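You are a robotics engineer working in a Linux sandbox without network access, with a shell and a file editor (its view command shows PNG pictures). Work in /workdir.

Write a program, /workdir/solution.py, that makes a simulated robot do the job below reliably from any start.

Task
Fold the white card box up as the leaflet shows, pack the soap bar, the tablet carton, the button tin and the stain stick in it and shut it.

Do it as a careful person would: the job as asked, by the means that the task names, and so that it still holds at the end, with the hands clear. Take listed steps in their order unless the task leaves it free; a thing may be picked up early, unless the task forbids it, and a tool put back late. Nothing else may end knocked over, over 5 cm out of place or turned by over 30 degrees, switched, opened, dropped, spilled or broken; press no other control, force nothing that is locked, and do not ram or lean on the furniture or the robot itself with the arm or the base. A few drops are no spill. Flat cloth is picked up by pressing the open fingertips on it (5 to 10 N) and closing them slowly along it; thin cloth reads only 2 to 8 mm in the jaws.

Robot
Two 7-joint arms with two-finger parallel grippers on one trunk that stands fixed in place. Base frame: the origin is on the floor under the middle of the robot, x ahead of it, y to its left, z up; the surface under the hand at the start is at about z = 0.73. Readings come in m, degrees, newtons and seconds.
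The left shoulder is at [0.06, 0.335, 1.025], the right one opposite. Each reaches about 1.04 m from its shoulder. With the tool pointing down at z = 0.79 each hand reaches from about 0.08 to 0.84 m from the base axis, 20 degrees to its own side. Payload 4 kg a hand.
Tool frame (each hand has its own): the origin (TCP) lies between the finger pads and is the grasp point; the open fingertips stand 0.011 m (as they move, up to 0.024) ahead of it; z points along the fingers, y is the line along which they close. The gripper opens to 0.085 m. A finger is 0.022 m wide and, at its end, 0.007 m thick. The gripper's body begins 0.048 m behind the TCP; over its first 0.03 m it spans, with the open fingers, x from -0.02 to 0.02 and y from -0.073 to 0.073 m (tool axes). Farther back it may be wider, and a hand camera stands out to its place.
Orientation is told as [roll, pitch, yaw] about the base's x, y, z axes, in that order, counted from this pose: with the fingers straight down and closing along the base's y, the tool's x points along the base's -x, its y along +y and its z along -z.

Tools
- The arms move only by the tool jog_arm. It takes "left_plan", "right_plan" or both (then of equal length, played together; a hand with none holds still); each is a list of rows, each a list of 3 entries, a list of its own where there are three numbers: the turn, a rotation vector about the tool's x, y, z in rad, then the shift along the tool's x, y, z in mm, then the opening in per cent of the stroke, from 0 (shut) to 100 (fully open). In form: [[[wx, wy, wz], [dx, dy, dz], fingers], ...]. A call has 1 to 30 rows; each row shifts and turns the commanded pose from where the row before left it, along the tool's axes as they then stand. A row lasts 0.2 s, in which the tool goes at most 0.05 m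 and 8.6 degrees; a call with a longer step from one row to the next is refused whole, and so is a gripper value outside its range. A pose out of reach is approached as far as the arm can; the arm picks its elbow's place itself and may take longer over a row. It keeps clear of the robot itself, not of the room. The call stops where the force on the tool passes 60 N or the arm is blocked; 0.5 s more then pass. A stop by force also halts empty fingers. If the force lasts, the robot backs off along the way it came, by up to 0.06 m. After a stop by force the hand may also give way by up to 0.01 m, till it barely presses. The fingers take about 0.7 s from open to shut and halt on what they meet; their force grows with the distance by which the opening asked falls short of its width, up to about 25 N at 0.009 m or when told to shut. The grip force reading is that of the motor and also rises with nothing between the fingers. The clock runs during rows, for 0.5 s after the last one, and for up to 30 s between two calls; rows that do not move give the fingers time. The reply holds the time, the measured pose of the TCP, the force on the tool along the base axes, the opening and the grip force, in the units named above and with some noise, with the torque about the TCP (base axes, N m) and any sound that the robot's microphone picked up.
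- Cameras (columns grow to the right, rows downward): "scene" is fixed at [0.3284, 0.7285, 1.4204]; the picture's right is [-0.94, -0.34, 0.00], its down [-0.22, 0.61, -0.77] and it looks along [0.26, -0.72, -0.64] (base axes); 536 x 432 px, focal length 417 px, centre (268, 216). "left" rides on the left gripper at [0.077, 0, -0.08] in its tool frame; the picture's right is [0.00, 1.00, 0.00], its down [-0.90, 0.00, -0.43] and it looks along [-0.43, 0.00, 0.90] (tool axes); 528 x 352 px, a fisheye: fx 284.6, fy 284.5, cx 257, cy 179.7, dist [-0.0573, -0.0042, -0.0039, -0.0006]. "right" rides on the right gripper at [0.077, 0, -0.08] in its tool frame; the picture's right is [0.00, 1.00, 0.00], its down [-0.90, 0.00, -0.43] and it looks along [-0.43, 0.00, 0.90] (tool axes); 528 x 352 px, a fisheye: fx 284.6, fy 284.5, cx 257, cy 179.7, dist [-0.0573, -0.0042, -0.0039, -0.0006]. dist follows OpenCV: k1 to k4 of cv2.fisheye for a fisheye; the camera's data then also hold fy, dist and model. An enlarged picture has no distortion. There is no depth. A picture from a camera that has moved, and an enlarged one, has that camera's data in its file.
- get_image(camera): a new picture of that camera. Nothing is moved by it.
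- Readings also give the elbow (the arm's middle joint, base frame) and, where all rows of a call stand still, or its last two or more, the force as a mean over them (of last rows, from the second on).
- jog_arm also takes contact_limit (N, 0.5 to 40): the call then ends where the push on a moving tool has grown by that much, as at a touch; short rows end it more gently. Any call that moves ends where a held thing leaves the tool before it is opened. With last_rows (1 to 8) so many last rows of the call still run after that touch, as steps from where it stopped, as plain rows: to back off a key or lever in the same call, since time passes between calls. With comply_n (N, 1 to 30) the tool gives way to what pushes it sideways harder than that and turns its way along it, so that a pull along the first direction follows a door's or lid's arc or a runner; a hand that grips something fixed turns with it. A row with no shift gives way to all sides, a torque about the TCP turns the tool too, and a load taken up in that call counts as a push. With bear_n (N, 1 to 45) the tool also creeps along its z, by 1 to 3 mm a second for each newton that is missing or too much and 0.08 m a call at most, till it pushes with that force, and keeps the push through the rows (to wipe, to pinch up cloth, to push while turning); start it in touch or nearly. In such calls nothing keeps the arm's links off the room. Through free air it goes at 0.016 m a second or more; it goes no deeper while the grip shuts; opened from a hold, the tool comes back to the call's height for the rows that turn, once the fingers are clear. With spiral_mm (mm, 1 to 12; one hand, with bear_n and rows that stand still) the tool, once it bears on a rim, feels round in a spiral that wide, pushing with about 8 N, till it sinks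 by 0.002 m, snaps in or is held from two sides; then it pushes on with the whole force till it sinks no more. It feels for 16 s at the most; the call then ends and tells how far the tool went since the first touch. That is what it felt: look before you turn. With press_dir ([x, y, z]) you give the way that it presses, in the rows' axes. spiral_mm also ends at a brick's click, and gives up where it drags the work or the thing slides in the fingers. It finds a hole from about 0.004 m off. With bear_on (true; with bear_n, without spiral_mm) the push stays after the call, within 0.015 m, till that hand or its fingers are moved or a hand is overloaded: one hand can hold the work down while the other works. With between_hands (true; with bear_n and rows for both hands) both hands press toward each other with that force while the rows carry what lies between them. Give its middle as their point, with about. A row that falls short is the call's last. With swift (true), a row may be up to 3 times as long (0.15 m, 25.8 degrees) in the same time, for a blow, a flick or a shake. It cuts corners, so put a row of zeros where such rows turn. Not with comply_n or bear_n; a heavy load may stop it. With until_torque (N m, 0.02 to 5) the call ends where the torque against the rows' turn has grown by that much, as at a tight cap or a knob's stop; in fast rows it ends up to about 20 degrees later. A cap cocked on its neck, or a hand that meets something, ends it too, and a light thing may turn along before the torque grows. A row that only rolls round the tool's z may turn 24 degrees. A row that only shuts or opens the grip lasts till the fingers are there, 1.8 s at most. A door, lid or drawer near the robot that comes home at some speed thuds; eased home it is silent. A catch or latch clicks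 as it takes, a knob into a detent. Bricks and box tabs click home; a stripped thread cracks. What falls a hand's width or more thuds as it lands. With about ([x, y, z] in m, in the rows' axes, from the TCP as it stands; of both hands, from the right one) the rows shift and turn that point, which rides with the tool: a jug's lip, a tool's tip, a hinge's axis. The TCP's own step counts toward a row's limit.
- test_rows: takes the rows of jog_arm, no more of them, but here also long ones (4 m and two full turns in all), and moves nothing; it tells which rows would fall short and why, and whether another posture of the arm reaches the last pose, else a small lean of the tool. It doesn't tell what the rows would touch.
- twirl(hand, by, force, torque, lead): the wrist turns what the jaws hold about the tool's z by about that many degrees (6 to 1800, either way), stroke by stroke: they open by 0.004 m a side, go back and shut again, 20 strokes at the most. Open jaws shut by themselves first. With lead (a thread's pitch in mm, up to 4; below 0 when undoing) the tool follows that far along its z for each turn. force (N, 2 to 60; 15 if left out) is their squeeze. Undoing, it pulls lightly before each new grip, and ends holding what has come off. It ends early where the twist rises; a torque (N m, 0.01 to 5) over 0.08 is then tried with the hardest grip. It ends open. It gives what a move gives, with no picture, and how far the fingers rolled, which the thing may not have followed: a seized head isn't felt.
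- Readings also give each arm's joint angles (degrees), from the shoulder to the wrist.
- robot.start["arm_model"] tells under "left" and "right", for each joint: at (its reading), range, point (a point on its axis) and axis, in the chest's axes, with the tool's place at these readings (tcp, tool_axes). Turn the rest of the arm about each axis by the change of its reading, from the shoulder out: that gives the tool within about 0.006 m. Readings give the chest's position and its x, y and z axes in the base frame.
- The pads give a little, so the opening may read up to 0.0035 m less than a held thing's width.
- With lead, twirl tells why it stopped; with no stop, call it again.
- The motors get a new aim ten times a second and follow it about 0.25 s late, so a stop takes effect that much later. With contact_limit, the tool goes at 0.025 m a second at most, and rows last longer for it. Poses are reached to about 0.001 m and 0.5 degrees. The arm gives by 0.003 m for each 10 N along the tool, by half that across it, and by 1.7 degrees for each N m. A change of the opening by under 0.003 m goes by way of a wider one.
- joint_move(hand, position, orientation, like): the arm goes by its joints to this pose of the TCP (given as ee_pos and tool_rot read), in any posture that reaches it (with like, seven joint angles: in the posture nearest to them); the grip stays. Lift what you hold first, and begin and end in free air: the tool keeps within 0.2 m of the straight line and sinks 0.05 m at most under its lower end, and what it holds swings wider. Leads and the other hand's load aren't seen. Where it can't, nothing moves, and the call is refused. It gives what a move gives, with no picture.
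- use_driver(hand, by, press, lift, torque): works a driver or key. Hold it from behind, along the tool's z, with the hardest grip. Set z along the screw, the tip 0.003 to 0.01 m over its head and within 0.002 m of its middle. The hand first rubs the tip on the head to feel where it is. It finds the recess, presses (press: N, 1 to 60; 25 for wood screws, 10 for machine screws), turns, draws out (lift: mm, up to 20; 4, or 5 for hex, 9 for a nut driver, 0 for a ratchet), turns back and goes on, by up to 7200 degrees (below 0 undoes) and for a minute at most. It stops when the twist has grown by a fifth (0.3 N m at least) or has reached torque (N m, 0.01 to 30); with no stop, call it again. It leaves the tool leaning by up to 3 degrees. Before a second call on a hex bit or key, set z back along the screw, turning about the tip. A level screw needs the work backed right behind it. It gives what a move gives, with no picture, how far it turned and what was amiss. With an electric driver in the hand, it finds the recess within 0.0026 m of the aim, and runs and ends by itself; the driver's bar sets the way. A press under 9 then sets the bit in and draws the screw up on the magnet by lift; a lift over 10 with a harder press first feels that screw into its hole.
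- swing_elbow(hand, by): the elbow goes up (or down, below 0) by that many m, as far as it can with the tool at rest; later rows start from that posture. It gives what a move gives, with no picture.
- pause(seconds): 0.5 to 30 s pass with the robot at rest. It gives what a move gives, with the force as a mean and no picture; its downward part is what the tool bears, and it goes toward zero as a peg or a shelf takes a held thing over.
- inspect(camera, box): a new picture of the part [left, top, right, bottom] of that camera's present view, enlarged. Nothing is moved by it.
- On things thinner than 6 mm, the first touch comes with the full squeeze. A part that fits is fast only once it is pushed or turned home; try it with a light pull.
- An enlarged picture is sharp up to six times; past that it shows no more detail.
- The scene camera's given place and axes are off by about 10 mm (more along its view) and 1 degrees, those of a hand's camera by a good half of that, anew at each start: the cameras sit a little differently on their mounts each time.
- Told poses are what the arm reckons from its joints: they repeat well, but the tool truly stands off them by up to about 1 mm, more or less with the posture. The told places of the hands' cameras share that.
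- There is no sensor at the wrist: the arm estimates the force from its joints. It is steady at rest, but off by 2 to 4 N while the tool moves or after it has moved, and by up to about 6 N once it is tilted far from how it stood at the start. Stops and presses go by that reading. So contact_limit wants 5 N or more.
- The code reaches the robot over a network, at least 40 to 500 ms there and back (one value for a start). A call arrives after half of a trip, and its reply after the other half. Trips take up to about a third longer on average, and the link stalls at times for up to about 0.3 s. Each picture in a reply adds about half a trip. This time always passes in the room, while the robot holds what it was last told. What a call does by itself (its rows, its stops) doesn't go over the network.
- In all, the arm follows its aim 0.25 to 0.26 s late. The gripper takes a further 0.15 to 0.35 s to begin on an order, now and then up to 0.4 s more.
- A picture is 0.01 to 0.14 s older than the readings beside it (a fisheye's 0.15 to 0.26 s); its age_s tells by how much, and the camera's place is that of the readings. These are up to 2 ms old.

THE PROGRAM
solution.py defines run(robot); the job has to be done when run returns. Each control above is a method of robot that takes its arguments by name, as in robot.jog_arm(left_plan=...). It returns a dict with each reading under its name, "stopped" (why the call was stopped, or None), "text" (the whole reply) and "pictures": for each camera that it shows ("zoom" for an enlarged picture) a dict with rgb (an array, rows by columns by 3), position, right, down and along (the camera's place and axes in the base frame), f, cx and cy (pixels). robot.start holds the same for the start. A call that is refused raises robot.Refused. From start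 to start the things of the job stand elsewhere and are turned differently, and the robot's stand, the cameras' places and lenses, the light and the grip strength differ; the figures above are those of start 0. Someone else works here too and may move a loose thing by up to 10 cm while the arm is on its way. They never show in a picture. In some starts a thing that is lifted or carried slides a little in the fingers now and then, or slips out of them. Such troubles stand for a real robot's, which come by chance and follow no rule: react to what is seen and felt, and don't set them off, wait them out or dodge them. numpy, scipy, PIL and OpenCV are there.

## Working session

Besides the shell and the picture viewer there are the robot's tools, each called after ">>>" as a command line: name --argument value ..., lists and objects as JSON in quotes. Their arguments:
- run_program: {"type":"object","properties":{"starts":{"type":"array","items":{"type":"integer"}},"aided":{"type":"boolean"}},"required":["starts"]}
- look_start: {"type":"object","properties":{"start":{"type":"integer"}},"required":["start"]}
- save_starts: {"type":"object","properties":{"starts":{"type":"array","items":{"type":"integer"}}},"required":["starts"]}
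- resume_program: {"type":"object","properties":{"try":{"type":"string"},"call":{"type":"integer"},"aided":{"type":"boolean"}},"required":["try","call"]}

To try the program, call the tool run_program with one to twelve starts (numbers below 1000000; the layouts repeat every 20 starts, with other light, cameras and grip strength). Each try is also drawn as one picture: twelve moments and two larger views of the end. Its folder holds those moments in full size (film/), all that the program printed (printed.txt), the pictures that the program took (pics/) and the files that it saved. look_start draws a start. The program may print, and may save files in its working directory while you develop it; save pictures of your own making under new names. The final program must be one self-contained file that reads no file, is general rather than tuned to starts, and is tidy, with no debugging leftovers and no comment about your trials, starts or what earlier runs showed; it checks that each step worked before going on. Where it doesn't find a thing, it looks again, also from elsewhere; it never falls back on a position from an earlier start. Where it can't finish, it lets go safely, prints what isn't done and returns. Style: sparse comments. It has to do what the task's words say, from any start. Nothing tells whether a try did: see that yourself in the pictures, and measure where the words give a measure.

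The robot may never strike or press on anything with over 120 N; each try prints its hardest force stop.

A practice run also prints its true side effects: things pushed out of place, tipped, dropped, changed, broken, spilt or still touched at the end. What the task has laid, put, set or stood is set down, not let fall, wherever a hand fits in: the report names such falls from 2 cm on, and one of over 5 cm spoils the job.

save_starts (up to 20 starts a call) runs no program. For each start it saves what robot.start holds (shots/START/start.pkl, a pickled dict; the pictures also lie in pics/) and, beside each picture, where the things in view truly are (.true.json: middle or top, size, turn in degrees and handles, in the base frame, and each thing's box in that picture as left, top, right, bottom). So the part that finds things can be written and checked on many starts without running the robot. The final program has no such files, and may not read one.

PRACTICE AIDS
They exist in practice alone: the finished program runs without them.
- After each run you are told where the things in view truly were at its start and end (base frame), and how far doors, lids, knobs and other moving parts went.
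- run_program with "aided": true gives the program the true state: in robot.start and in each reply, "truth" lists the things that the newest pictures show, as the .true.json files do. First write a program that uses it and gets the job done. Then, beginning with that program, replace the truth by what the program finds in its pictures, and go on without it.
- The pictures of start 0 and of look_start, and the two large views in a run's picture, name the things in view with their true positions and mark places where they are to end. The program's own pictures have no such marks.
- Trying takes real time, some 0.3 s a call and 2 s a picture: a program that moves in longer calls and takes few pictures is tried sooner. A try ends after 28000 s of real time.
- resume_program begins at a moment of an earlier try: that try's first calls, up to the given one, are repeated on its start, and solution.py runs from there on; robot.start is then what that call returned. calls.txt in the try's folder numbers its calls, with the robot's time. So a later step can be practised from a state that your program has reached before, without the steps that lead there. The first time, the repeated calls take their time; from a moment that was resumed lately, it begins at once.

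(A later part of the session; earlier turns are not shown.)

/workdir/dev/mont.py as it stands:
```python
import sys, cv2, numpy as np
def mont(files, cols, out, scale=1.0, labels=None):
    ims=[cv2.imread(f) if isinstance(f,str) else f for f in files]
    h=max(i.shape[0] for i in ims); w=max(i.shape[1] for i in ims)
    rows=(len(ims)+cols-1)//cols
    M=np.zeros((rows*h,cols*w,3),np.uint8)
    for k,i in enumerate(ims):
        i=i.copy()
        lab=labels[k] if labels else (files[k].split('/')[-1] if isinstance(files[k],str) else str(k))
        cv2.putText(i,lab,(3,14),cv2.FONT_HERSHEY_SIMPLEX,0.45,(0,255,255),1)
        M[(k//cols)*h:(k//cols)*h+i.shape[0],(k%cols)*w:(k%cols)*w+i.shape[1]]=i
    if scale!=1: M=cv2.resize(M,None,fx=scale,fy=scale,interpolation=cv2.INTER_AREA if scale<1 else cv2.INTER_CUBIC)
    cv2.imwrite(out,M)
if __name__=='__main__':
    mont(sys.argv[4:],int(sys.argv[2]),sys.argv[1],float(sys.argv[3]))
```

```bash
cd /workdir; ls; ls dev; wc -l dev/*.py; cat dev/lib.py
```

```text
dev
pics
runs
shots
solution.py
start0
v
e1.py
e2.py
e3.py
e4.py
last.sh
lib.py
loc.sh
mk.sh
mont.py
rect.py
rs.sh
sim.py
st.py
st_old.py
   23 dev/e1.py
   34 dev/e2.py
   29 dev/e3.py
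   12 dev/e4.py
  129 dev/lib.py
   15 dev/mont.py
   17 dev/rect.py
  174 dev/sim.py
  168 dev/st.py
  147 dev/st_old.py
  748 total
import numpy as np, json, cv2
from scipy.spatial.transform import Rotation as Rot
R0=np.diag([-1.,1,-1])
A=np.array
def rx(a): return Rot.from_euler('x',a,degrees=True).as_matrix()
def ry(a): return Rot.from_euler('y',a,degrees=True).as_matrix()
def rz(a): return Rot.from_euler('z',a,degrees=True).as_matrix()
def rpy(r): return Rot.from_euler('xyz',r,degrees=True).as_matrix()@R0
def sind(a): return np.sin(np.radians(a))
def cosd(a): return np.cos(np.radians(a))
LOG=open('log.txt','w')
def log(*a):
    print(*a,file=LOG); LOG.flush()
def f1(v): return '['+' '.join('%.1f'%x for x in v)+']'
SH={'right side':'sN','left side':'sF','right front ear':'efN','left front ear':'efF','right back ear':'ebN','left back ear':'ebF','front wall':'fw','wall top':'wt','inner wall':'iw','back wall':'bw','lid':'lid','right lid wing':'wN','left lid wing':'wF','lid flap':'flap'}
def tip_len(g):
    s=(g*0.85/2-5)/57.15
    return 24-57.15*(1-np.sqrt(1-s*s))

def ori(yaw,lean):
    return Rot.from_rotvec([lean[1],-lean[0],0],degrees=True).as_matrix()@rz(yaw)@R0
class Bot:
    """state of a hand: [x y z yaw leanx leany grip], mm, base frame"""
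    def __init__(s,robot):
        s.r=robot; s.last=robot.start; s.T={}; s.n=0
        s.cmd={}
        for h in('left','right'):
            s.cmd[h]=A([0,0,0,0,0,0,min(100,round(s.last[h+'_width']/0.00085))],float)
            j7=s.last[h+'_joint angles'][6]
            s.cmd[h][3]=(150-j7)*(1 if h=='left' else -1)
            s.sync(h)
        s.note(robot.start)
        s.O=np.zeros(3); s.yaw=0; s.B=np.eye(3)
    def sync(s,h):
        p,R=s.meas(h); z=R[:,2]; t=np.degrees(np.arccos(min(1,-z[2]))); lean=z[:2]/max(1e-9,np.hypot(*z[:2]))*t
        x=(Rot.from_rotvec([-lean[1],lean[0],0],degrees=True).as_matrix()@R)[:,0]
        yaw=np.degrees(np.arctan2(-x[1],-x[0])); y0=s.cmd[h][3]
        s.cmd[h][:6]=[*p,y0+(yaw-y0+180)%360-180,*lean]
    def meas(s,h): return A(s.last[h+'_ee_pos'])*1000,rpy(s.last[h+'_tool_rot'])
    def Rof(s,h): return ori(s.cmd[h][3],s.cmd[h][4:6])
    def note(s,r):
        s.seen=set()
        for t in r.get('truth',[]): s.T[t['name']]=t; s.seen.add(t['name'])
    def call(s,name,**k):
        r=getattr(s.r,name)(**k); s.n+=1
        if 'left_ee_pos' in r: s.last=r
        s.note(r)
        return r
    def true_frame(s):
        t=s.T['white card box']; s.O=A(t['centre'])*1000.; s.O[2]=742.
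        yaw=t['yaw']%360-180
        a=s.T.get('white card box lid flap')
        if a and 'white card box lid flap' in s.seen and abs(a['centre'][2]-0.743)<0.003:
            d=A(t['centre'])-A(a['centre']); yaw=-np.degrees(np.arctan2(d[0],d[1]))
        s.yaw=yaw; s.B=rz(yaw)
    def ang(s,k):
        return s.T['white card box '+{v:q for q,v in SH.items()}[k]]['now']
    def state(s,tag='',only=None):
        o=[]
        for k,v in SH.items():
            n='white card box '+k
            if n in s.seen and abs(s.T[n]['now'])>0.5 and (only is None or v in only): o.append('%s=%.0f'%(v,s.T[n]['now']))
        b=s.T['white card box']
        log('  #%d t=%.0f'%(s.n,s.last['time_s']),tag,' '.join(o),'| box','[%.0f %.0f %.0f]'%tuple(s.B.T@(A(b['centre'])*1000-s.O)),'%.0f'%(b['yaw']%360-180),b.get('tilt') or '')
    def hand(s,h,tag=''):
        p,R=s.meas(h); g=s.last[h+'_width']/0.00085
        tip=s.B.T@(p+R[:,2]*tip_len(g)-s.O)
        e=s.B.T@(p-s.cmd[h][:3])
        log('     ',h[0],tag,'tip',f1(tip),'err',f1(e),'F',f1(s.last[h+'_contact_force']),'w%.1f'%(s.last[h+'_width']*1000))
    def pose(s,tip,yaw,lean=(0,0),g=0,off=(0,0,0)):
        """hand state for a fingertip point given in the box frame"""
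        lean=s.B[:2,:2]@A(lean,float); R=ori(yaw+s.yaw,lean)
        return A([*(s.O+s.B@A(tip,float)-R@(A(off,float)+A([0,0,tip_len(g)]))),yaw+s.yaw,*lean,g])
    def rows(s,h,way,step,turn):
        out=[]; a=s.cmd[h]
        for b in way:
            d=b-a
            n=int(max(np.linalg.norm(d[:3])/step,(abs(d[3])*1.02+np.linalg.norm(d[4:6]))/turn)+0.999) or 1
            out+=[a+d*i/n for i in range(1,n+1)]; a=b
        return out
    def play(s,ways,step=45,turn=8.4,**opt):
        rows={h:s.rows(h,w,step,turn) for h,w in ways.items()}
        n=max(map(len,rows.values()))
        for h in rows: rows[h]+=[rows[h][-1]]*(n-len(rows[h]))
        for a in range(0,n,30):
            plans={}
            for h in rows:
                p,R=s.cmd[h][:3],s.Rof(h); pl=[]
                for b in rows[h][a:a+30]:
                    q,Q=b[:3],ori(b[3],b[4:6])
                    pl.append([Rot.from_matrix(R.T@Q).as_rotvec().tolist(),(R.T@(q-p)).tolist(),float(np.clip(b[6],0,100))]); p,R=q,Q
                plans[h+'_plan']=pl; s.cmd[h]=b.copy()
            r=s.call('jog_arm',**plans,**opt)
            extra=[l for l in r['text'].split('\n') if not any(l.startswith(x) for x in('time_s','left_','right_','chest','truth')) and 'joints allow' not in l]
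            if extra or r['stopped']: log('   !!',r['stopped'],extra)
            if r['stopped'] or any('out of reach' in l for l in extra):
                for h in rows: s.sync(h)
                break
        return r
    def go(s,h,*way,**k): return s.play({h:list(way)},**k)
    def moved(s,h,d,g=None):
        a=s.cmd[h].copy(); a[:3]+=s.B@A(d,float)
        if g is not None: a[6]=g
        return a
    def shift(s,h,d,g=None,**k): return s.go(h,s.moved(h,d,g),**k)
    def still(s,h,n=3,g=None,**k): return s.go(h,*[s.moved(h,[0,0,0],g)]*n,**k)
    def snap(s,name,centre=(0,0,30),half=170,cam='scene',eye=(-.9,.35,.6)):
        if 'LOCAL' in globals():
            at=(s.O+s.B@A(centre,float))/1000; r={'rgb':s.r.view(at+A(eye),at,half/1000)}
        elif cam=='scene':
            c=s.r.start['pictures'].get(cam)
            if c is None: c=s.scene=getattr(s,'scene',None) or s.call('get_image',camera='scene')['pictures']['scene']
            d=(s.O+s.B@A(centre,float))/1000-c['position']; z=d@c['along']
            u=c['cx']+c['f']*(d@c['right'])/z; v=c['cy']+c['f']*(d@c['down'])/z; w=half/1000*c['f']/z
            r=s.call('inspect',camera=cam,box=[int(max(0,u-w)),int(max(0,v-w)),int(min(535,u+w)),int(min(431,v+w))])['pictures']['zoom']
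        else: r=s.call('get_image',camera=cam)['pictures'][cam]
        cv2.imwrite('s%03d_%s.png'%(s.n,name),r['rgb'][:,:,::-1])
        s.state(name)
    def mark(s,name):
        json.dump(dict(n=s.n,cmd={h:v.tolist() for h,v in s.cmd.items()},O=s.O.tolist(),yaw=s.yaw,T=s.T),open('mark_%s.json'%name,'w')); log('MARK',name,s.n)
    def restore(s,m):
        s.cmd={h:A(v) for h,v in m['cmd'].items()}; s.O=A(m['O']); s.yaw=m['yaw']; s.B=rz(s.yaw); s.T={**m['T'],**s.T}; s.n=m['n']
def stages(robot,steps):
    b=Bot(robot); go='RESUME' not in globals()
    if go: b.true_frame(); b.state('start')
    for f in steps:
        if go: b.mark(f.__name__)
        elif f.__name__==RESUME[0]: b.restore(RESUME[1]); go=True
        if go and f(b) is False: break
```

```bash
cd /workdir; cat dev/st.py; cat dev/rs.sh dev/mk.sh dev/last.sh dev/loc.sh
```

```text
WRIST=333.
SG={'left':1,'right':-1}
def lean_for(b,h,tip,lean,only=(1,1)):
    """the nearest lean at which the arm reaches this point of the box frame"""
    S=A([60,335*SG[h],1025.]); lean=A(lean,float)
    for _ in range(45):
        w=b.O+b.B@A(tip,float)-ori(0,lean)[:,2]*WRIST-S; d=np.linalg.norm(w)
        if 262<d<722: break
        v=w[:2]*only; lean+=v/np.hypot(*v)*np.sign(d-500)
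    return lean
def holder(b,h,x,z):
    return b.pose([x,SG[h]*48,z],SG[h]*180,(0,-SG[h]*15))
def off_centre(b): return b.O[0]-b.T['laundry kit board']['centre'][0]*1000
def drag(b,h,dx):
    for _ in range(3):
        e=dx-off_centre(b)
        if abs(e)<5: break
        b.go(h,holder(b,h,0,8),holder(b,h,0,-3))
        b.go(h,holder(b,h,e*1.45,-3),holder(b,h,e*1.45,10),step=8)
        b.true_frame()
def press(b,h,z=-16):
    b.go(h,holder(b,h,0,10)); b.go(h,holder(b,h,0,z),step=12); b.true_frame()
def side(b,s,dwell=6,top=168):
    h='left' if s>0 else 'right'; y=s*35
    t=lean_for(b,h,[s*170,y,50],(12 if s<0 else -6,-10*s)); yaw=-180 if s<0 else 0
    def P(a,r,dx=0,dz=0):
        return b.pose([s*(96.5+r*cosd(a)+1.5*sind(a)+dx),y,1.5+r*sind(a)-1.5*cosd(a)+dz],yaw,t,0,(11,0,0))
    b.go(h,P(0,54,8,75)); b.go(h,P(0,54,8,10),P(0,54,7,-6),step=30)
    b.go(h,*[P(a,54,dx,-6) for a,dx in((0,-4),(10,-6),(20,-6),(35,-5))],step=6); b.state('lifted',['sN','sF'])
    b.go(h,P(60,38),*[P(a,38) for a in(75,90,110,130,145,157,top)],step=14); b.call('pause',seconds=dwell); b.state('over'); b.hand(h)
    b.go(h,P(140,40),P(110,42),P(80,44,4),P(80,50,4,45),step=25); b.state('side')
    b.true_frame()
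def wall(b,h,s,z,g):
    e=SG[h]
    return b.pose([s*96.5,e*40,z],e*270,lean_for(b,h,[s*96.5,e*40,60],(0,-e*12),(0,1)),g)
def take_wall(b,h,s):
    b.go(h,wall(b,h,s,90,45)); b.go(h,wall(b,h,s,25,45),wall(b,h,s,23,0)); b.still(h,1); b.true_frame()
def let_go(b,h,up=65):
    b.still(h,1,45); b.shift(h,[0,0,up])
def ear(b,s,e,dwell,top):
    h='left' if e>0 else 'right'; yaw=270*e; r=40
    t=lean_for(b,h,[s*150,e*110,60],(0,-e*8))
    def P(a,z=24,gap=0):
        n=A([-s*cosd(a),-e*sind(a)]); u=A([-s*sind(a),e*cosd(a)])
        p=A([s*98,e*83.5])+u*r-n*(1.5+gap+9*abs(n[0])+11*abs(n[1]))
        return b.pose([*p,z],yaw,t)
    b.go(h,P(-35,85,12)); b.go(h,P(-35,24,12),step=30)
    b.go(h,*[P(a) for a in(-25,0,25,50,75)],*[P(a) for a in np.linspace(95,top,4)],step=16); b.call('pause',seconds=dwell); b.state('over')
    b.go(h,P(110),P(72,24,8),P(72,85,8),step=30); b.state('ear')
def sides(b):
    b.play({'left':[holder(b,'left',0,80)],'right':[b.pose([-190,-60,120],-180,(12,5))]})
    drag(b,'left',-24); press(b,'left'); side(b,-1)
    b.go('left',holder(b,'left',0,90)); take_wall(b,'right',-1)
    a=b.cmd['right'].copy(); a[0]+=24-off_centre(b); a[3]=-270
    b.play({'right':[a],'left':[b.pose([120,60,130],90,(5,-10)),b.pose([170,60,110],0,(10,-10))]},step=12); let_go(b,'right'); b.state('moved'); b.true_frame()
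    b.go('right',holder(b,'right',0,90)); press(b,'right'); side(b,1)
    b.play({'right':[holder(b,'right',0,90),b.pose([0,-110,90],-270,(0,12))],'left':[b.moved('left',[0,20,10]),b.pose([97,70,110],90,(0,-12)),wall(b,'left',1,90,45)]})
def ears(b):
    b.true_frame(); take_wall(b,'left',1)
    a=b.cmd['left'].copy(); a[0]+=np.clip(480-b.O[0],-40-off_centre(b),20-off_centre(b)); a[3]=270
    b.go('left',a,step=12); b.true_frame(); b.state('moved')
    ear(b,1,-1,5,156)
    let_go(b,'left'); b.shift('left',[0,60,0],0); take_wall(b,'right',1); ear(b,1,1,3,140)
    let_go(b,'right'); b.shift('right',[0,-60,0],0); take_wall(b,'left',-1); ear(b,-1,-1,5,156)
    let_go(b,'left'); b.shift('left',[0,60,0],0); take_wall(b,'right',-1); ear(b,-1,1,4,150)
    b.snap('ears')
def chain(b):
    def P(y,z,t=0,x=45): return b.pose([x,y,z],180,(0,-t),0,(0,7.5,0))
    def E(a,t,x,d=22): return P(86.5+112*cosd(a)-d*sind(t),1.5+112*sind(a)-d*cosd(t),t,x)
    low=b.cmd['right'].copy(); up=b.moved('right',[0,-4,17]); up[5]+=9
    b.play({'right':[up],'left':[b.moved('left',[0,60,10]),P(235,110,28,-45)]}); b.state('lifted')
    b.go('left',P(222,22,28,-45),P(184,16,28,-45),step=30)
    b.play({'left':[E(24,28,-45),E(30,26,-45),E(36,24,-45)],'right':[(up+low)/2,low,low-[0,0,3,0,0,0,0]]}); b.state('down')
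    b.go('left',E(50,20,-45),P(134,66,20,-45),P(110,70,14,-45),P(92,74,10,-45),step=14); b.state('up')
    b.go('left',P(78,86,10,-45),P(60,87,12,-35),P(46,78,15,-15),step=12); b.state('over')
    b.go('left',P(40,67,18,10),P(39,57,24,35),P(40,49,30,50),step=12); b.state('flat'); b.hand('left')
    X=-32; t=lean_for(b,'right',[X,70,20],(0,22))
    def Q(y,z): return b.pose([X,y,z],-270,t,0,(-9,0,0))
    b.still('right',1,45); b.go('right',b.moved('right',[0,-30,65],45),Q(-20,95)); b.state('let go')
    b.go('right',Q(52,72),Q(54,40),step=14); b.state('taken'); b.hand('right')
    b.go('left',P(52,70,36,50),P(105,80,42,20),P(104,46,45,X))
    b.go('left',P(88,46,45,X),step=8); b.state('backed'); b.hand('left')
    b.go('right',Q(56,30),Q(62,21),step=6); b.state('in'); b.hand('right')
    for y,z,yl in((70,19,87),(80,25,83),(87,28,80),(92,30,77),(96,31,74)):
        b.play({'right':[Q(y,z)],'left':[P(yl,46,45,X)]},step=3); b.state('in',['fw','wt','iw']); b.hand('right'); b.hand('left')
        if b.ang('iw')+b.ang('wt')>178: break
    b.play({'right':[Q(60,22)],'left':[P(92,46,45,X)]},step=6); b.state('eased')
    b.play({'right':[Q(30,30),Q(0,100),b.pose([-60,-130,140],-225,(0,20))],'left':[P(110,46,45,X),P(120,100,20,0)]},step=25); b.state('free')
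    b.true_frame()
    if b.ang('iw')<75: return False
    b.go('left',b.pose([0,80,70],180))
    for z in(52,46,40):
        b.go('left',b.pose([0,80,z],180),step=4); b.state('seat',['fw','wt','iw']); b.hand('left')
    b.go('left',b.pose([0,80,75],180)); b.state('seated'); b.snap('tray')
def front(b,z,g,tilt=0): return b.pose([0,88-5*cosd(tilt)+z*sind(tilt),z*cosd(tilt)+5*sind(tilt)],180,(0,-tilt),g)
def take_front(b):
    b.go('left',front(b,85,50)); b.go('left',front(b,22,50),front(b,20,0)); b.still('left',1); b.true_frame()
def on_lid(x,s,n,bw,li=0,tilt=0):
    """s along the lid from its hinge, n off it towards its inside"""
    u=lambda a:A([0,-cosd(a),sind(a)])
    return A([x,88,0])+174.5*u(tilt)+1.5*u(tilt+90)+53*u(tilt+bw)+s*u(tilt+bw+li)+n*u(tilt+bw+li+90)
def clamp(b,s,g,bw,li=0,tilt=0,a=0):
    e=tilt+bw+li+a
    p=on_lid(0,163+(s-163)*cosd(a),(s-163)*sind(a),bw,li,tilt)
    z=ori(0,(0,90-e))[:,2]
    return b.pose(p+z*(tip_len(g)-24),-180,(0,90-e),g)
REST=54
def raise_lid(b):
    b.true_frame(); take_front(b)
    a=clamp(b,235,100,-6,-4,35)
    b.go('right',b.pose([-30,-300,280],-180,(0,40)),a+[0,0,50,0,0,0,0],a)
    b.go('left',front(b,20,0,4),front(b,20,0,20),front(b,20,0,35),step=15,turn=6); b.state('tilted'); b.hand('left'); b.snap('tilt',(0,-120,80),260)
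    b.go('right',clamp(b,146,100,-6,-4,35)); b.still('right',1,0); b.state('clamped'); b.hand('right')
    us=np.linspace(0,1,13)[1:]
    b.play({'left':[front(b,20,0,35*max(0,1-1.6*u)) for u in us],'right':[clamp(b,146,0,-6+96*u,-4+4*u,35*max(0,1-1.6*u)) for u in us]}); b.call('pause',seconds=3); b.state('back wall up'); b.hand('right'); b.hand('left'); b.snap('bw',(0,-80,100),220)
    b.go('right',*[clamp(b,146,0,q) for q in(81,72,63,REST)]); let_go(b,'left',100); b.state('free')
def wing(b,s,dwell=6,top=166):
    t=lean_for(b,'left',on_lid(s*150,105,0,REST),(0,-32))
    def P(a,r,dx=0,dn=0):
        return b.pose(on_lid(s*(92+r*cosd(a)+1.5*sind(a)+dx),100,r*sind(a)-1.5*cosd(a)+dn,REST),180,t,0,(-11*s,0,0))
    b.go('left',P(0,45,14,110),P(0,45,14,-12))
    b.go('left',*[P(a,45,dx,-12) for a,dx in((0,-4),(20,-6),(40,-7))],P(65,32),*[P(a,32) for a in(90,110,130,145,156,top)],step=12); b.call('pause',seconds=dwell); b.state('over',['bw','lid','wN','wF','flap']); b.hand('left'); b.hand('right'); b.snap('wing',(0,-150,100),220)
    b.go('left',P(130,34),P(105,36),P(78,38,4),P(78,40,4,70),step=25); b.state('wing',['bw','lid','wN','wF','flap'])
def flap(b,top=118):
    take_front(b); b.state('held')
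    b.still('right',1,25); b.go('right',clamp(b,172,25,REST)); b.still('right',1,0); b.state('flap')
    b.go('right',*[clamp(b,172,0,REST+(14-REST)*min(1,u*1.3),a=top*u) for u in np.linspace(0,1,17)[1:]]); b.call('pause',seconds=1); b.state('over'); b.hand('right'); b.snap('flap',(0,-150,100),220)
    b.go('right',*[clamp(b,172,0,14+17*u,a=top+(66-top)*u) for u in np.linspace(0,1,7)[1:]]); b.still('right',1,30)
    b.go('right',clamp(b,245,30,31,a=66)); let_go(b,'left',100); b.state('free')
def wings(b):
    wing(b,-1); wing(b,1); flap(b)
SLOT={'soap bar':('left',35,37),'tablet carton':('left',-35,36),'button tin':('right',-35,-42),'stain stick':('right',35,-41)}
def pack(b):
    b.true_frame()
    for k,(h,x,y) in SLOT.items():
        t=b.T[k]; p=b.B.T@(A(t['centre'])*1000-b.O); w=t['size'][1]*1000; e=SG[h]
        yaw=t['yaw']-b.yaw; yaw+=180*round((e*180-yaw)/180)
        o='right' if e>0 else 'left'; park=b.pose([0,-e*300,260],-e*180,(0,0),0)
        g=(w+26)/.85; end=e*(90 if abs(yaw)<180 else 270)
        b.play({h:[b.moved(h,[0,0,30]),b.pose([*p[:2],240 if e<0 else 120],yaw,g=g),b.pose([*p[:2],50],yaw,g=g)],o:[park]})
        b.go(h,b.pose([*p[:2],5+tip_len(w/.85)-tip_len(g)],yaw,g=g),step=25); b.still(h,1,(w-12)/.85); b.hand(h,'grip')
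        g=b.cmd[h][6]; Z=230 if e<0 else 100
        b.go(h,b.moved(h,[0,0,Z]),b.pose([x,y,Z],end,g=g),b.pose([x,y,30],end,g=g))
        b.go(h,b.pose([x,y,7.5+tip_len(w/.85)-tip_len(g)],end,g=g),step=8); b.hand(h,'set'); b.still(h,1,(w+8)/.85); b.shift(h,[0,0,Z]); b.state(k,[])
        log('   ',f1(b.B.T@(A(b.T[k]['centre'])*1000-b.O)),b.T[k]['yaw'])
def shut(b):
    b.true_frame()
    def R(s,bw,li,t,n=-1.5): return b.pose(on_lid(0,s,n,bw,li),-180,(0,t),0,(0,-5,0))
    def H(z): return b.pose([0,80,z],180,(0,-58),0,(0,-7.5,0))
    def F(y,z): return b.pose([0,y,z],180,(0,-68),0)
    q=b.ang('bw')
    b.play({'right':[b.moved('right',[0,0,20],0),b.pose([0,-330,260],-180,(0,40)),R(150,q,0,60,-45)],'left':[b.moved('left',[0,0,0],0),H(120),H(70)]})
    b.go('left',H(47),step=8); b.hand('left')
    b.go('right',R(140,q,0,60,-20),*[R(140,a,0,t) for a,t in((50,58),(62,54),(75,48),(88,42))],R(140,90,12,36),step=20); b.state('up'); b.hand('right')
    b.go('right',R(135,90,24,30),R(125,90,34,26),step=10); b.state('wings'); b.hand('right'); b.snap('wings',(0,-40,60),200)
    b.go('right',R(100,90,45,22),R(70,90,54,20,0),R(50,90,60,18,1),step=10); b.state('down'); b.hand('right')
    b.go('left',H(62),F(125,66),F(120,90),step=20); b.state('left off')
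    b.go('right',R(50,90,65,16,2),R(50,90,70,15,3),step=8); b.state('down'); b.hand('right')
    b.go('left',F(100,95),F(84,93),F(67,91),step=8); b.state('flap'); b.hand('left')
    b.play({'left':[F(69,78),F(71,65),F(74,65)],'right':[R(50,90,76,14,3),R(50,90,83,12,4),R(50,90,88,12,6)]},step=8); b.state('flap in'); b.hand('left'); b.hand('right'); b.snap('in',(0,0,60),200)
    b.go('left',F(110,70),b.pose([0,100,130],180,(0,-25)),b.pose([0,55,100],180,(0,-20))); b.state('out')
    b.go('left',b.pose([0,55,56],180,(0,-20)),step=8); b.state('pressed'); b.hand('left')
    b.play({'left':[b.pose([0,55,48],180,(0,-20))],'right':[R(50,90,90,12,2)]},step=4); b.call('pause',seconds=8); b.state('pressed'); b.hand('left'); b.hand('right')
    b.play({'left':[b.moved('left',[0,0,80])],'right':[b.moved('right',[0,0,80])]},step=10); b.state('free')
    b.play({'left':[b.moved('left',[0,200,60])],'right':[b.moved('right',[0,-200,60])]}); b.call('pause',seconds=5); b.state('end'); b.snap('end',(0,0,30),170)
def stop(b): return False
def run(robot):
    stages(robot,[sides,ears,chain,raise_lid,wings,pack,shut])
#!/bin/bash
# rs.sh run_dir mark files...   (builds a solution.py that goes on from a mark)
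cd /workdir; d=$1; m=$2; shift 2
{ cat dev/lib.py "$@"; echo "RESUME=('$m',json.loads('''$(cat runs/$d/mark_$m.json)'''))"; } > solution.py
python3 -c "import json;print('call',json.load(open('runs/$d/mark_$m.json'))['n'])"
#!/bin/bash
cd /workdir; cat dev/lib.py "$@" > solution.py; python3 -c "import ast;ast.parse(open('/workdir/solution.py').read())"
#!/bin/bash
cd /workdir; date +%T; n=$(ls runs | sort -V | tail -1 | cut -d_ -f1); for d in runs/${n}_*; do echo $d; cat $d/log.txt; grep -A8 Traceback $d/printed.txt; done
fs=$(ls runs/${n}_*/s[0-9]*.png 2>/dev/null); [ -n "$fs" ] && python3 dev/mont.py v/a.png ${1:-3} ${2:-1} $fs
#!/bin/bash
# loc.sh start files [args]
cd /workdir; n=$1; f=$2; shift 2
python3 dev/sim.py $n $f "$@"
fs=$(ls /tmp/loc$n/s[0-9]*.png 2>/dev/null); [ -n "$fs" ] && python3 dev/mont.py v/a.png ${COLS:-4} 1 $fs
```

```bash
cd /workdir; ls runs/016_start19 runs/016_start19/pics; sed -n '/MARK raise_lid/,$p' runs/016_start19/log.txt; python3 dev/mont.py v/a.png 3 1 $(ls runs/016_start19/s[0-9]*.png)
```

```text
runs/016_start19:
calls.txt
film
film.png
log.txt
mark_chain.json
mark_ears.json
mark_pack.json
mark_raise_lid.json
mark_shut.json
mark_sides.json
mark_wings.json
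pics
printed.txt
s072_ears.png
s096_tray.png
s102_tilt.png
s107_bw.png
s114_wing.png
s119_wing.png
s129_flap.png
s167_wings.png
s173_in.png
s181_end.png
solution.py

runs/016_start19/pics:
000_left.json
000_left.png
000_right.json
000_right.png
000_scene.json
000_scene.png
094_zoom.json
094_zoom.png
122_zoom.json
122_zoom.png
129_zoom.json
129_zoom.png
135_zoom.json
135_zoom.png
143_zoom.json
143_zoom.png
150_zoom.json
150_zoom.png
161_zoom.json
161_zoom.png
203_zoom.json
203_zoom.png
210_zoom.json
210_zoom.png
219_zoom.json
219_zoom.png
MARK raise_lid 96
  #101 t=225 tilted sN=90 sF=90 efN=90 efF=90 ebN=92 fw=90 wt=95 iw=86 lid=-1 | box [0 15 52] 1 34
      l  tip [-0.0 95.8 21.3] err [0.0 0.5 2.3] F [-0.5 -0.2 1.7] w9.6
  #102 t=225 tilt sN=90 sF=90 efN=90 efF=90 ebN=92 fw=90 wt=95 iw=86 lid=-1 | box [0 15 52] 1 34
  #104 t=228 clamped sN=90 sF=90 efN=90 efF=90 fw=90 wt=95 iw=86 lid=-4 | box [0 15 52] 1 34
      r  tip [-0.0 -233.3 190.3] err [-0.1 -0.4 1.6] F [-1.2 -0.6 0.9] w2.8
  #106 t=236 back wall up sN=90 sF=90 efN=90 efF=90 fw=90 wt=94 iw=87 lid=5 flap=-1 | box [0 0 2] 1 
      r  tip [0.2 -86.8 201.2] err [0.4 -0.2 0.6] F [1.3 -2.9 1.1] w3.1
      l  tip [-0.4 83.6 21.9] err [-0.5 0.5 2.1] F [-0.3 1.8 4.6] w9.6
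  #107 t=236 bw sN=90 sF=90 efN=90 efF=90 fw=90 wt=94 iw=87 lid=5 flap=-1 | box [0 0 2] 1 
  #110 t=242 free sF=90 efN=90 efF=90 fw=90 wt=93 iw=87 lid=1 | box [-1 1 2] 1 
MARK wings 110
  #113 t=255 over bw=51 lid=4 wN=161 | box [4 -0 3] 1 1
      l  tip [-72.5 -167.8 131.9] err [-0.2 1.1 1.2] F [-2.5 3.5 4.5] w0.0
      r  tip [1.8 -205.1 163.0] err [1.6 -1.5 0.5] F [3.0 -3.0 -1.3] w3.1
  #114 t=255 wing sN=90 sF=90 ebN=92 ebF=92 bw=51 lid=4 wN=161 | box [4 -0 3] 1 1
  #115 t=257 wing bw=51 lid=2 wN=95 | box [1 3 3] 1 1
  #118 t=271 over bw=50 lid=5 wN=95 wF=154 | box [-1 1 2] 0 
      l  tip [73.6 -165.3 133.4] err [1.1 3.6 2.7] F [1.7 2.6 5.6] w0.0
      r  tip [-0.9 -204.5 162.1] err [-0.8 -0.8 -0.4] F [-0.2 -3.6 -1.4] w3.1
  #119 t=271 wing sF=90 ebN=92 ebF=92 bw=50 lid=5 wN=95 wF=154 | box [-1 1 2] 0 
  #120 t=274 wing bw=51 lid=2 wN=95 wF=91 | box [1 3 3] 1 1
  #123 t=280 held sN=90 efN=90 efF=90 fw=90 wt=93 iw=88 lid=1 wN=95 wF=91 | box [0 0 2] 1 
  #126 t=284 flap sN=90 sF=90 efN=90 efF=90 fw=90 wt=93 iw=88 lid=2 wN=95 | box [0 0 2] 1 
  #128 t=289 over sN=90 efN=90 efF=90 fw=90 wt=93 iw=88 wN=95 wF=91 flap=118 | box [0 0 2] 1 
      r  tip [-0.4 -290.5 61.8] err [-0.3 -0.5 1.3] F [2.8 -1.3 1.6] w2.8
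  #129 t=289 flap sN=90 efN=90 efF=90 fw=90 wt=93 iw=88 wN=95 wF=91 flap=118 | box [0 0 2] 1 
  #134 t=298 free sN=90 sF=90 efN=90 efF=90 fw=90 wt=92 iw=88 wN=95 flap=65 | box [0 0 1] 1 
MARK pack 134
      l grip tip [41.3 327.6 6.3] err [-0.5 1.3 1.3] F [0.6 -1.2 1.5] w44.0
      l set tip [34.7 37.8 9.1] err [-0.3 0.8 1.6] F [-0.5 0.8 5.1] w44.0
  #141 t=312 soap bar  | box [0 0 1] 1 
    [34.6 36.4 13.0] -89.0
      l grip tip [-126.7 286.9 5.8] err [-0.6 0.6 0.8] F [-0.9 0.8 2.9] w45.9
      l set tip [-35.0 37.6 8.8] err [-0.1 1.5 1.3] F [0.3 -0.3 1.3] w45.9
  #148 t=327 tablet carton  | box [0 0 1] 1 
    [-35.4 35.6 13.0] -89.0
      r grip tip [91.1 -420.6 7.0] err [-0.6 -0.9 2.0] F [1.0 -0.4 2.2] w40.0
      r set tip [-34.2 -41.6 10.1] err [0.9 0.4 2.6] F [0.8 -0.4 4.2] w40.0
  #155 t=343 button tin  | box [0 0 1] 1 
    [-35.7 -42.4 12.0] 91.0
      r grip tip [-92.2 -467.1 6.7] err [-0.1 0.4 1.7] F [1.6 -0.5 1.8] w26.0
      r set tip [35.4 -40.9 10.0] err [0.4 0.1 2.5] F [0.3 -1.1 5.5] w26.0
  #162 t=362 stain stick  | box [0 0 1] 1 
    [34.3 -40.6 13.0] -89.0
MARK shut 162
      l  tip [-0.4 77.5 60.2] err [-0.5 1.5 6.7] F [-0.2 0.9 18.4] w0.0
  #165 t=373 up sN=90 efN=90 efF=90 fw=90 wt=92 iw=88 lid=12 wN=95 wF=91 flap=64 | box [0 0 2] 1 
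      r  tip [-0.2 -62.4 189.2] err [-0.3 0.6 0.4] F [1.0 -2.3 1.2] w0.0
  #166 t=375 wings sN=90 efN=90 efF=90 fw=90 wt=92 iw=88 lid=34 wN=95 wF=91 flap=64 | box [0 0 1] 1 
      r  tip [-0.5 -21.6 157.8] err [-0.6 0.8 1.0] F [0.1 -2.2 1.4] w0.0
  #167 t=375 wings sN=90 efN=90 efF=90 fw=90 wt=92 iw=88 lid=33 wN=95 wF=91 flap=64 | box [0 0 1] 1 
  #168 t=379 down efN=90 efF=90 ebN=92 ebF=92 fw=90 wt=92 iw=88 bw=90 lid=61 flap=64 | box [0 0 1] 1 
      r  tip [0.5 -47.4 78.9] err [0.4 0.1 1.8] F [2.4 -0.3 4.4] w0.0
  #169 t=381 left off ebN=92 ebF=92 fw=90 wt=92 iw=88 bw=90 lid=61 wN=95 wF=91 flap=64 | box [0 0 1] 1 
  #170 t=382 down ebN=92 ebF=92 fw=90 wt=92 iw=88 bw=90 lid=73 wN=95 flap=64 | box [0 0 1] 1 
      r  tip [0.2 -43.3 69.6] err [0.2 0.1 2.1] F [1.8 -1.1 4.9] w0.0
  #171 t=384 flap efN=90 efF=90 ebN=89 ebF=90 fw=90 wt=92 iw=88 bw=86 lid=78 flap=84 | box [0 0 1] 1 
      l  tip [0.6 71.0 91.5] err [0.5 4.0 0.7] F [-1.6 6.3 3.9] w0.0
  #172 t=386 flap in efN=90 efF=90 ebN=90 ebF=90 fw=90 wt=94 iw=86 bw=90 lid=74 flap=91 | box [1 -0 1] 1 
      l  tip [0.8 79.7 69.6] err [0.7 5.7 4.6] F [-0.7 7.5 13.7] w0.0
      r  tip [1.2 -41.0 69.2] err [1.2 -0.1 19.9] F [-5.8 -10.8 32.8] w0.0
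  #173 t=386 in efN=90 efF=90 ebN=90 ebF=90 fw=90 wt=94 iw=86 bw=90 lid=74 flap=91 | box [1 -0 1] 1 
  #174 t=389 out ebN=90 ebF=90 fw=90 wt=94 iw=86 bw=90 lid=74 wN=95 flap=89 | box [1 -0 1] 1 
   !! stopped in row 6 (left hand): the force on the tool passed its limit at 67 N (the readings are from after the stop); the commanded pose is now the measured one ['stops so far: 1, the hardest at 67 N', 'stopped in row 6 (left hand): the force on the tool passed its limit at 67 N (the readings are from after the stop); the commanded pose is now the measured one']
  #175 t=391 pressed ebN=90 ebF=90 fw=90 wt=95 iw=84 bw=87 lid=79 wN=95 flap=65 | box [1 -0 1] 1 
      l  tip [0.6 53.1 94.4] err [0.0 0.0 0.0] F [0.0 -0.7 2.5] w0.0
   !! None ['stops so far: 1, the hardest at 67 N']
  #177 t=403 pressed efN=90 efF=90 ebN=90 ebF=90 fw=89 wt=95 iw=84 bw=88 lid=94 flap=-54 | box [1 1 1] 1 
      l  tip [1.1 53.3 52.4] err [1.0 -1.5 4.4] F [1.1 -3.4 12.1] w0.0
      r  tip [3.2 -44.1 70.1] err [3.1 -2.8 18.6] F [-0.1 -0.5 1.4] w0.0
   !! None ['stops so far: 1, the hardest at 67 N']
  #178 t=405 free efN=90 efF=90 fw=90 wt=95 iw=84 bw=85 lid=70 wN=94 wF=90 flap=-5 | box [1 1 1] 1 
   !! None ['stops so far: 1, the hardest at 67 N']
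  #180 t=414 end efN=90 efF=90 fw=90 wt=95 iw=84 bw=50 lid=56 wN=94 wF=90 flap=-3 | box [1 1 1] 1 
  #181 t=414 end efN=90 efF=90 fw=90 wt=95 iw=84 bw=50 lid=56 wN=94 wF=90 flap=-3 | box [1 1 1] 1 
```

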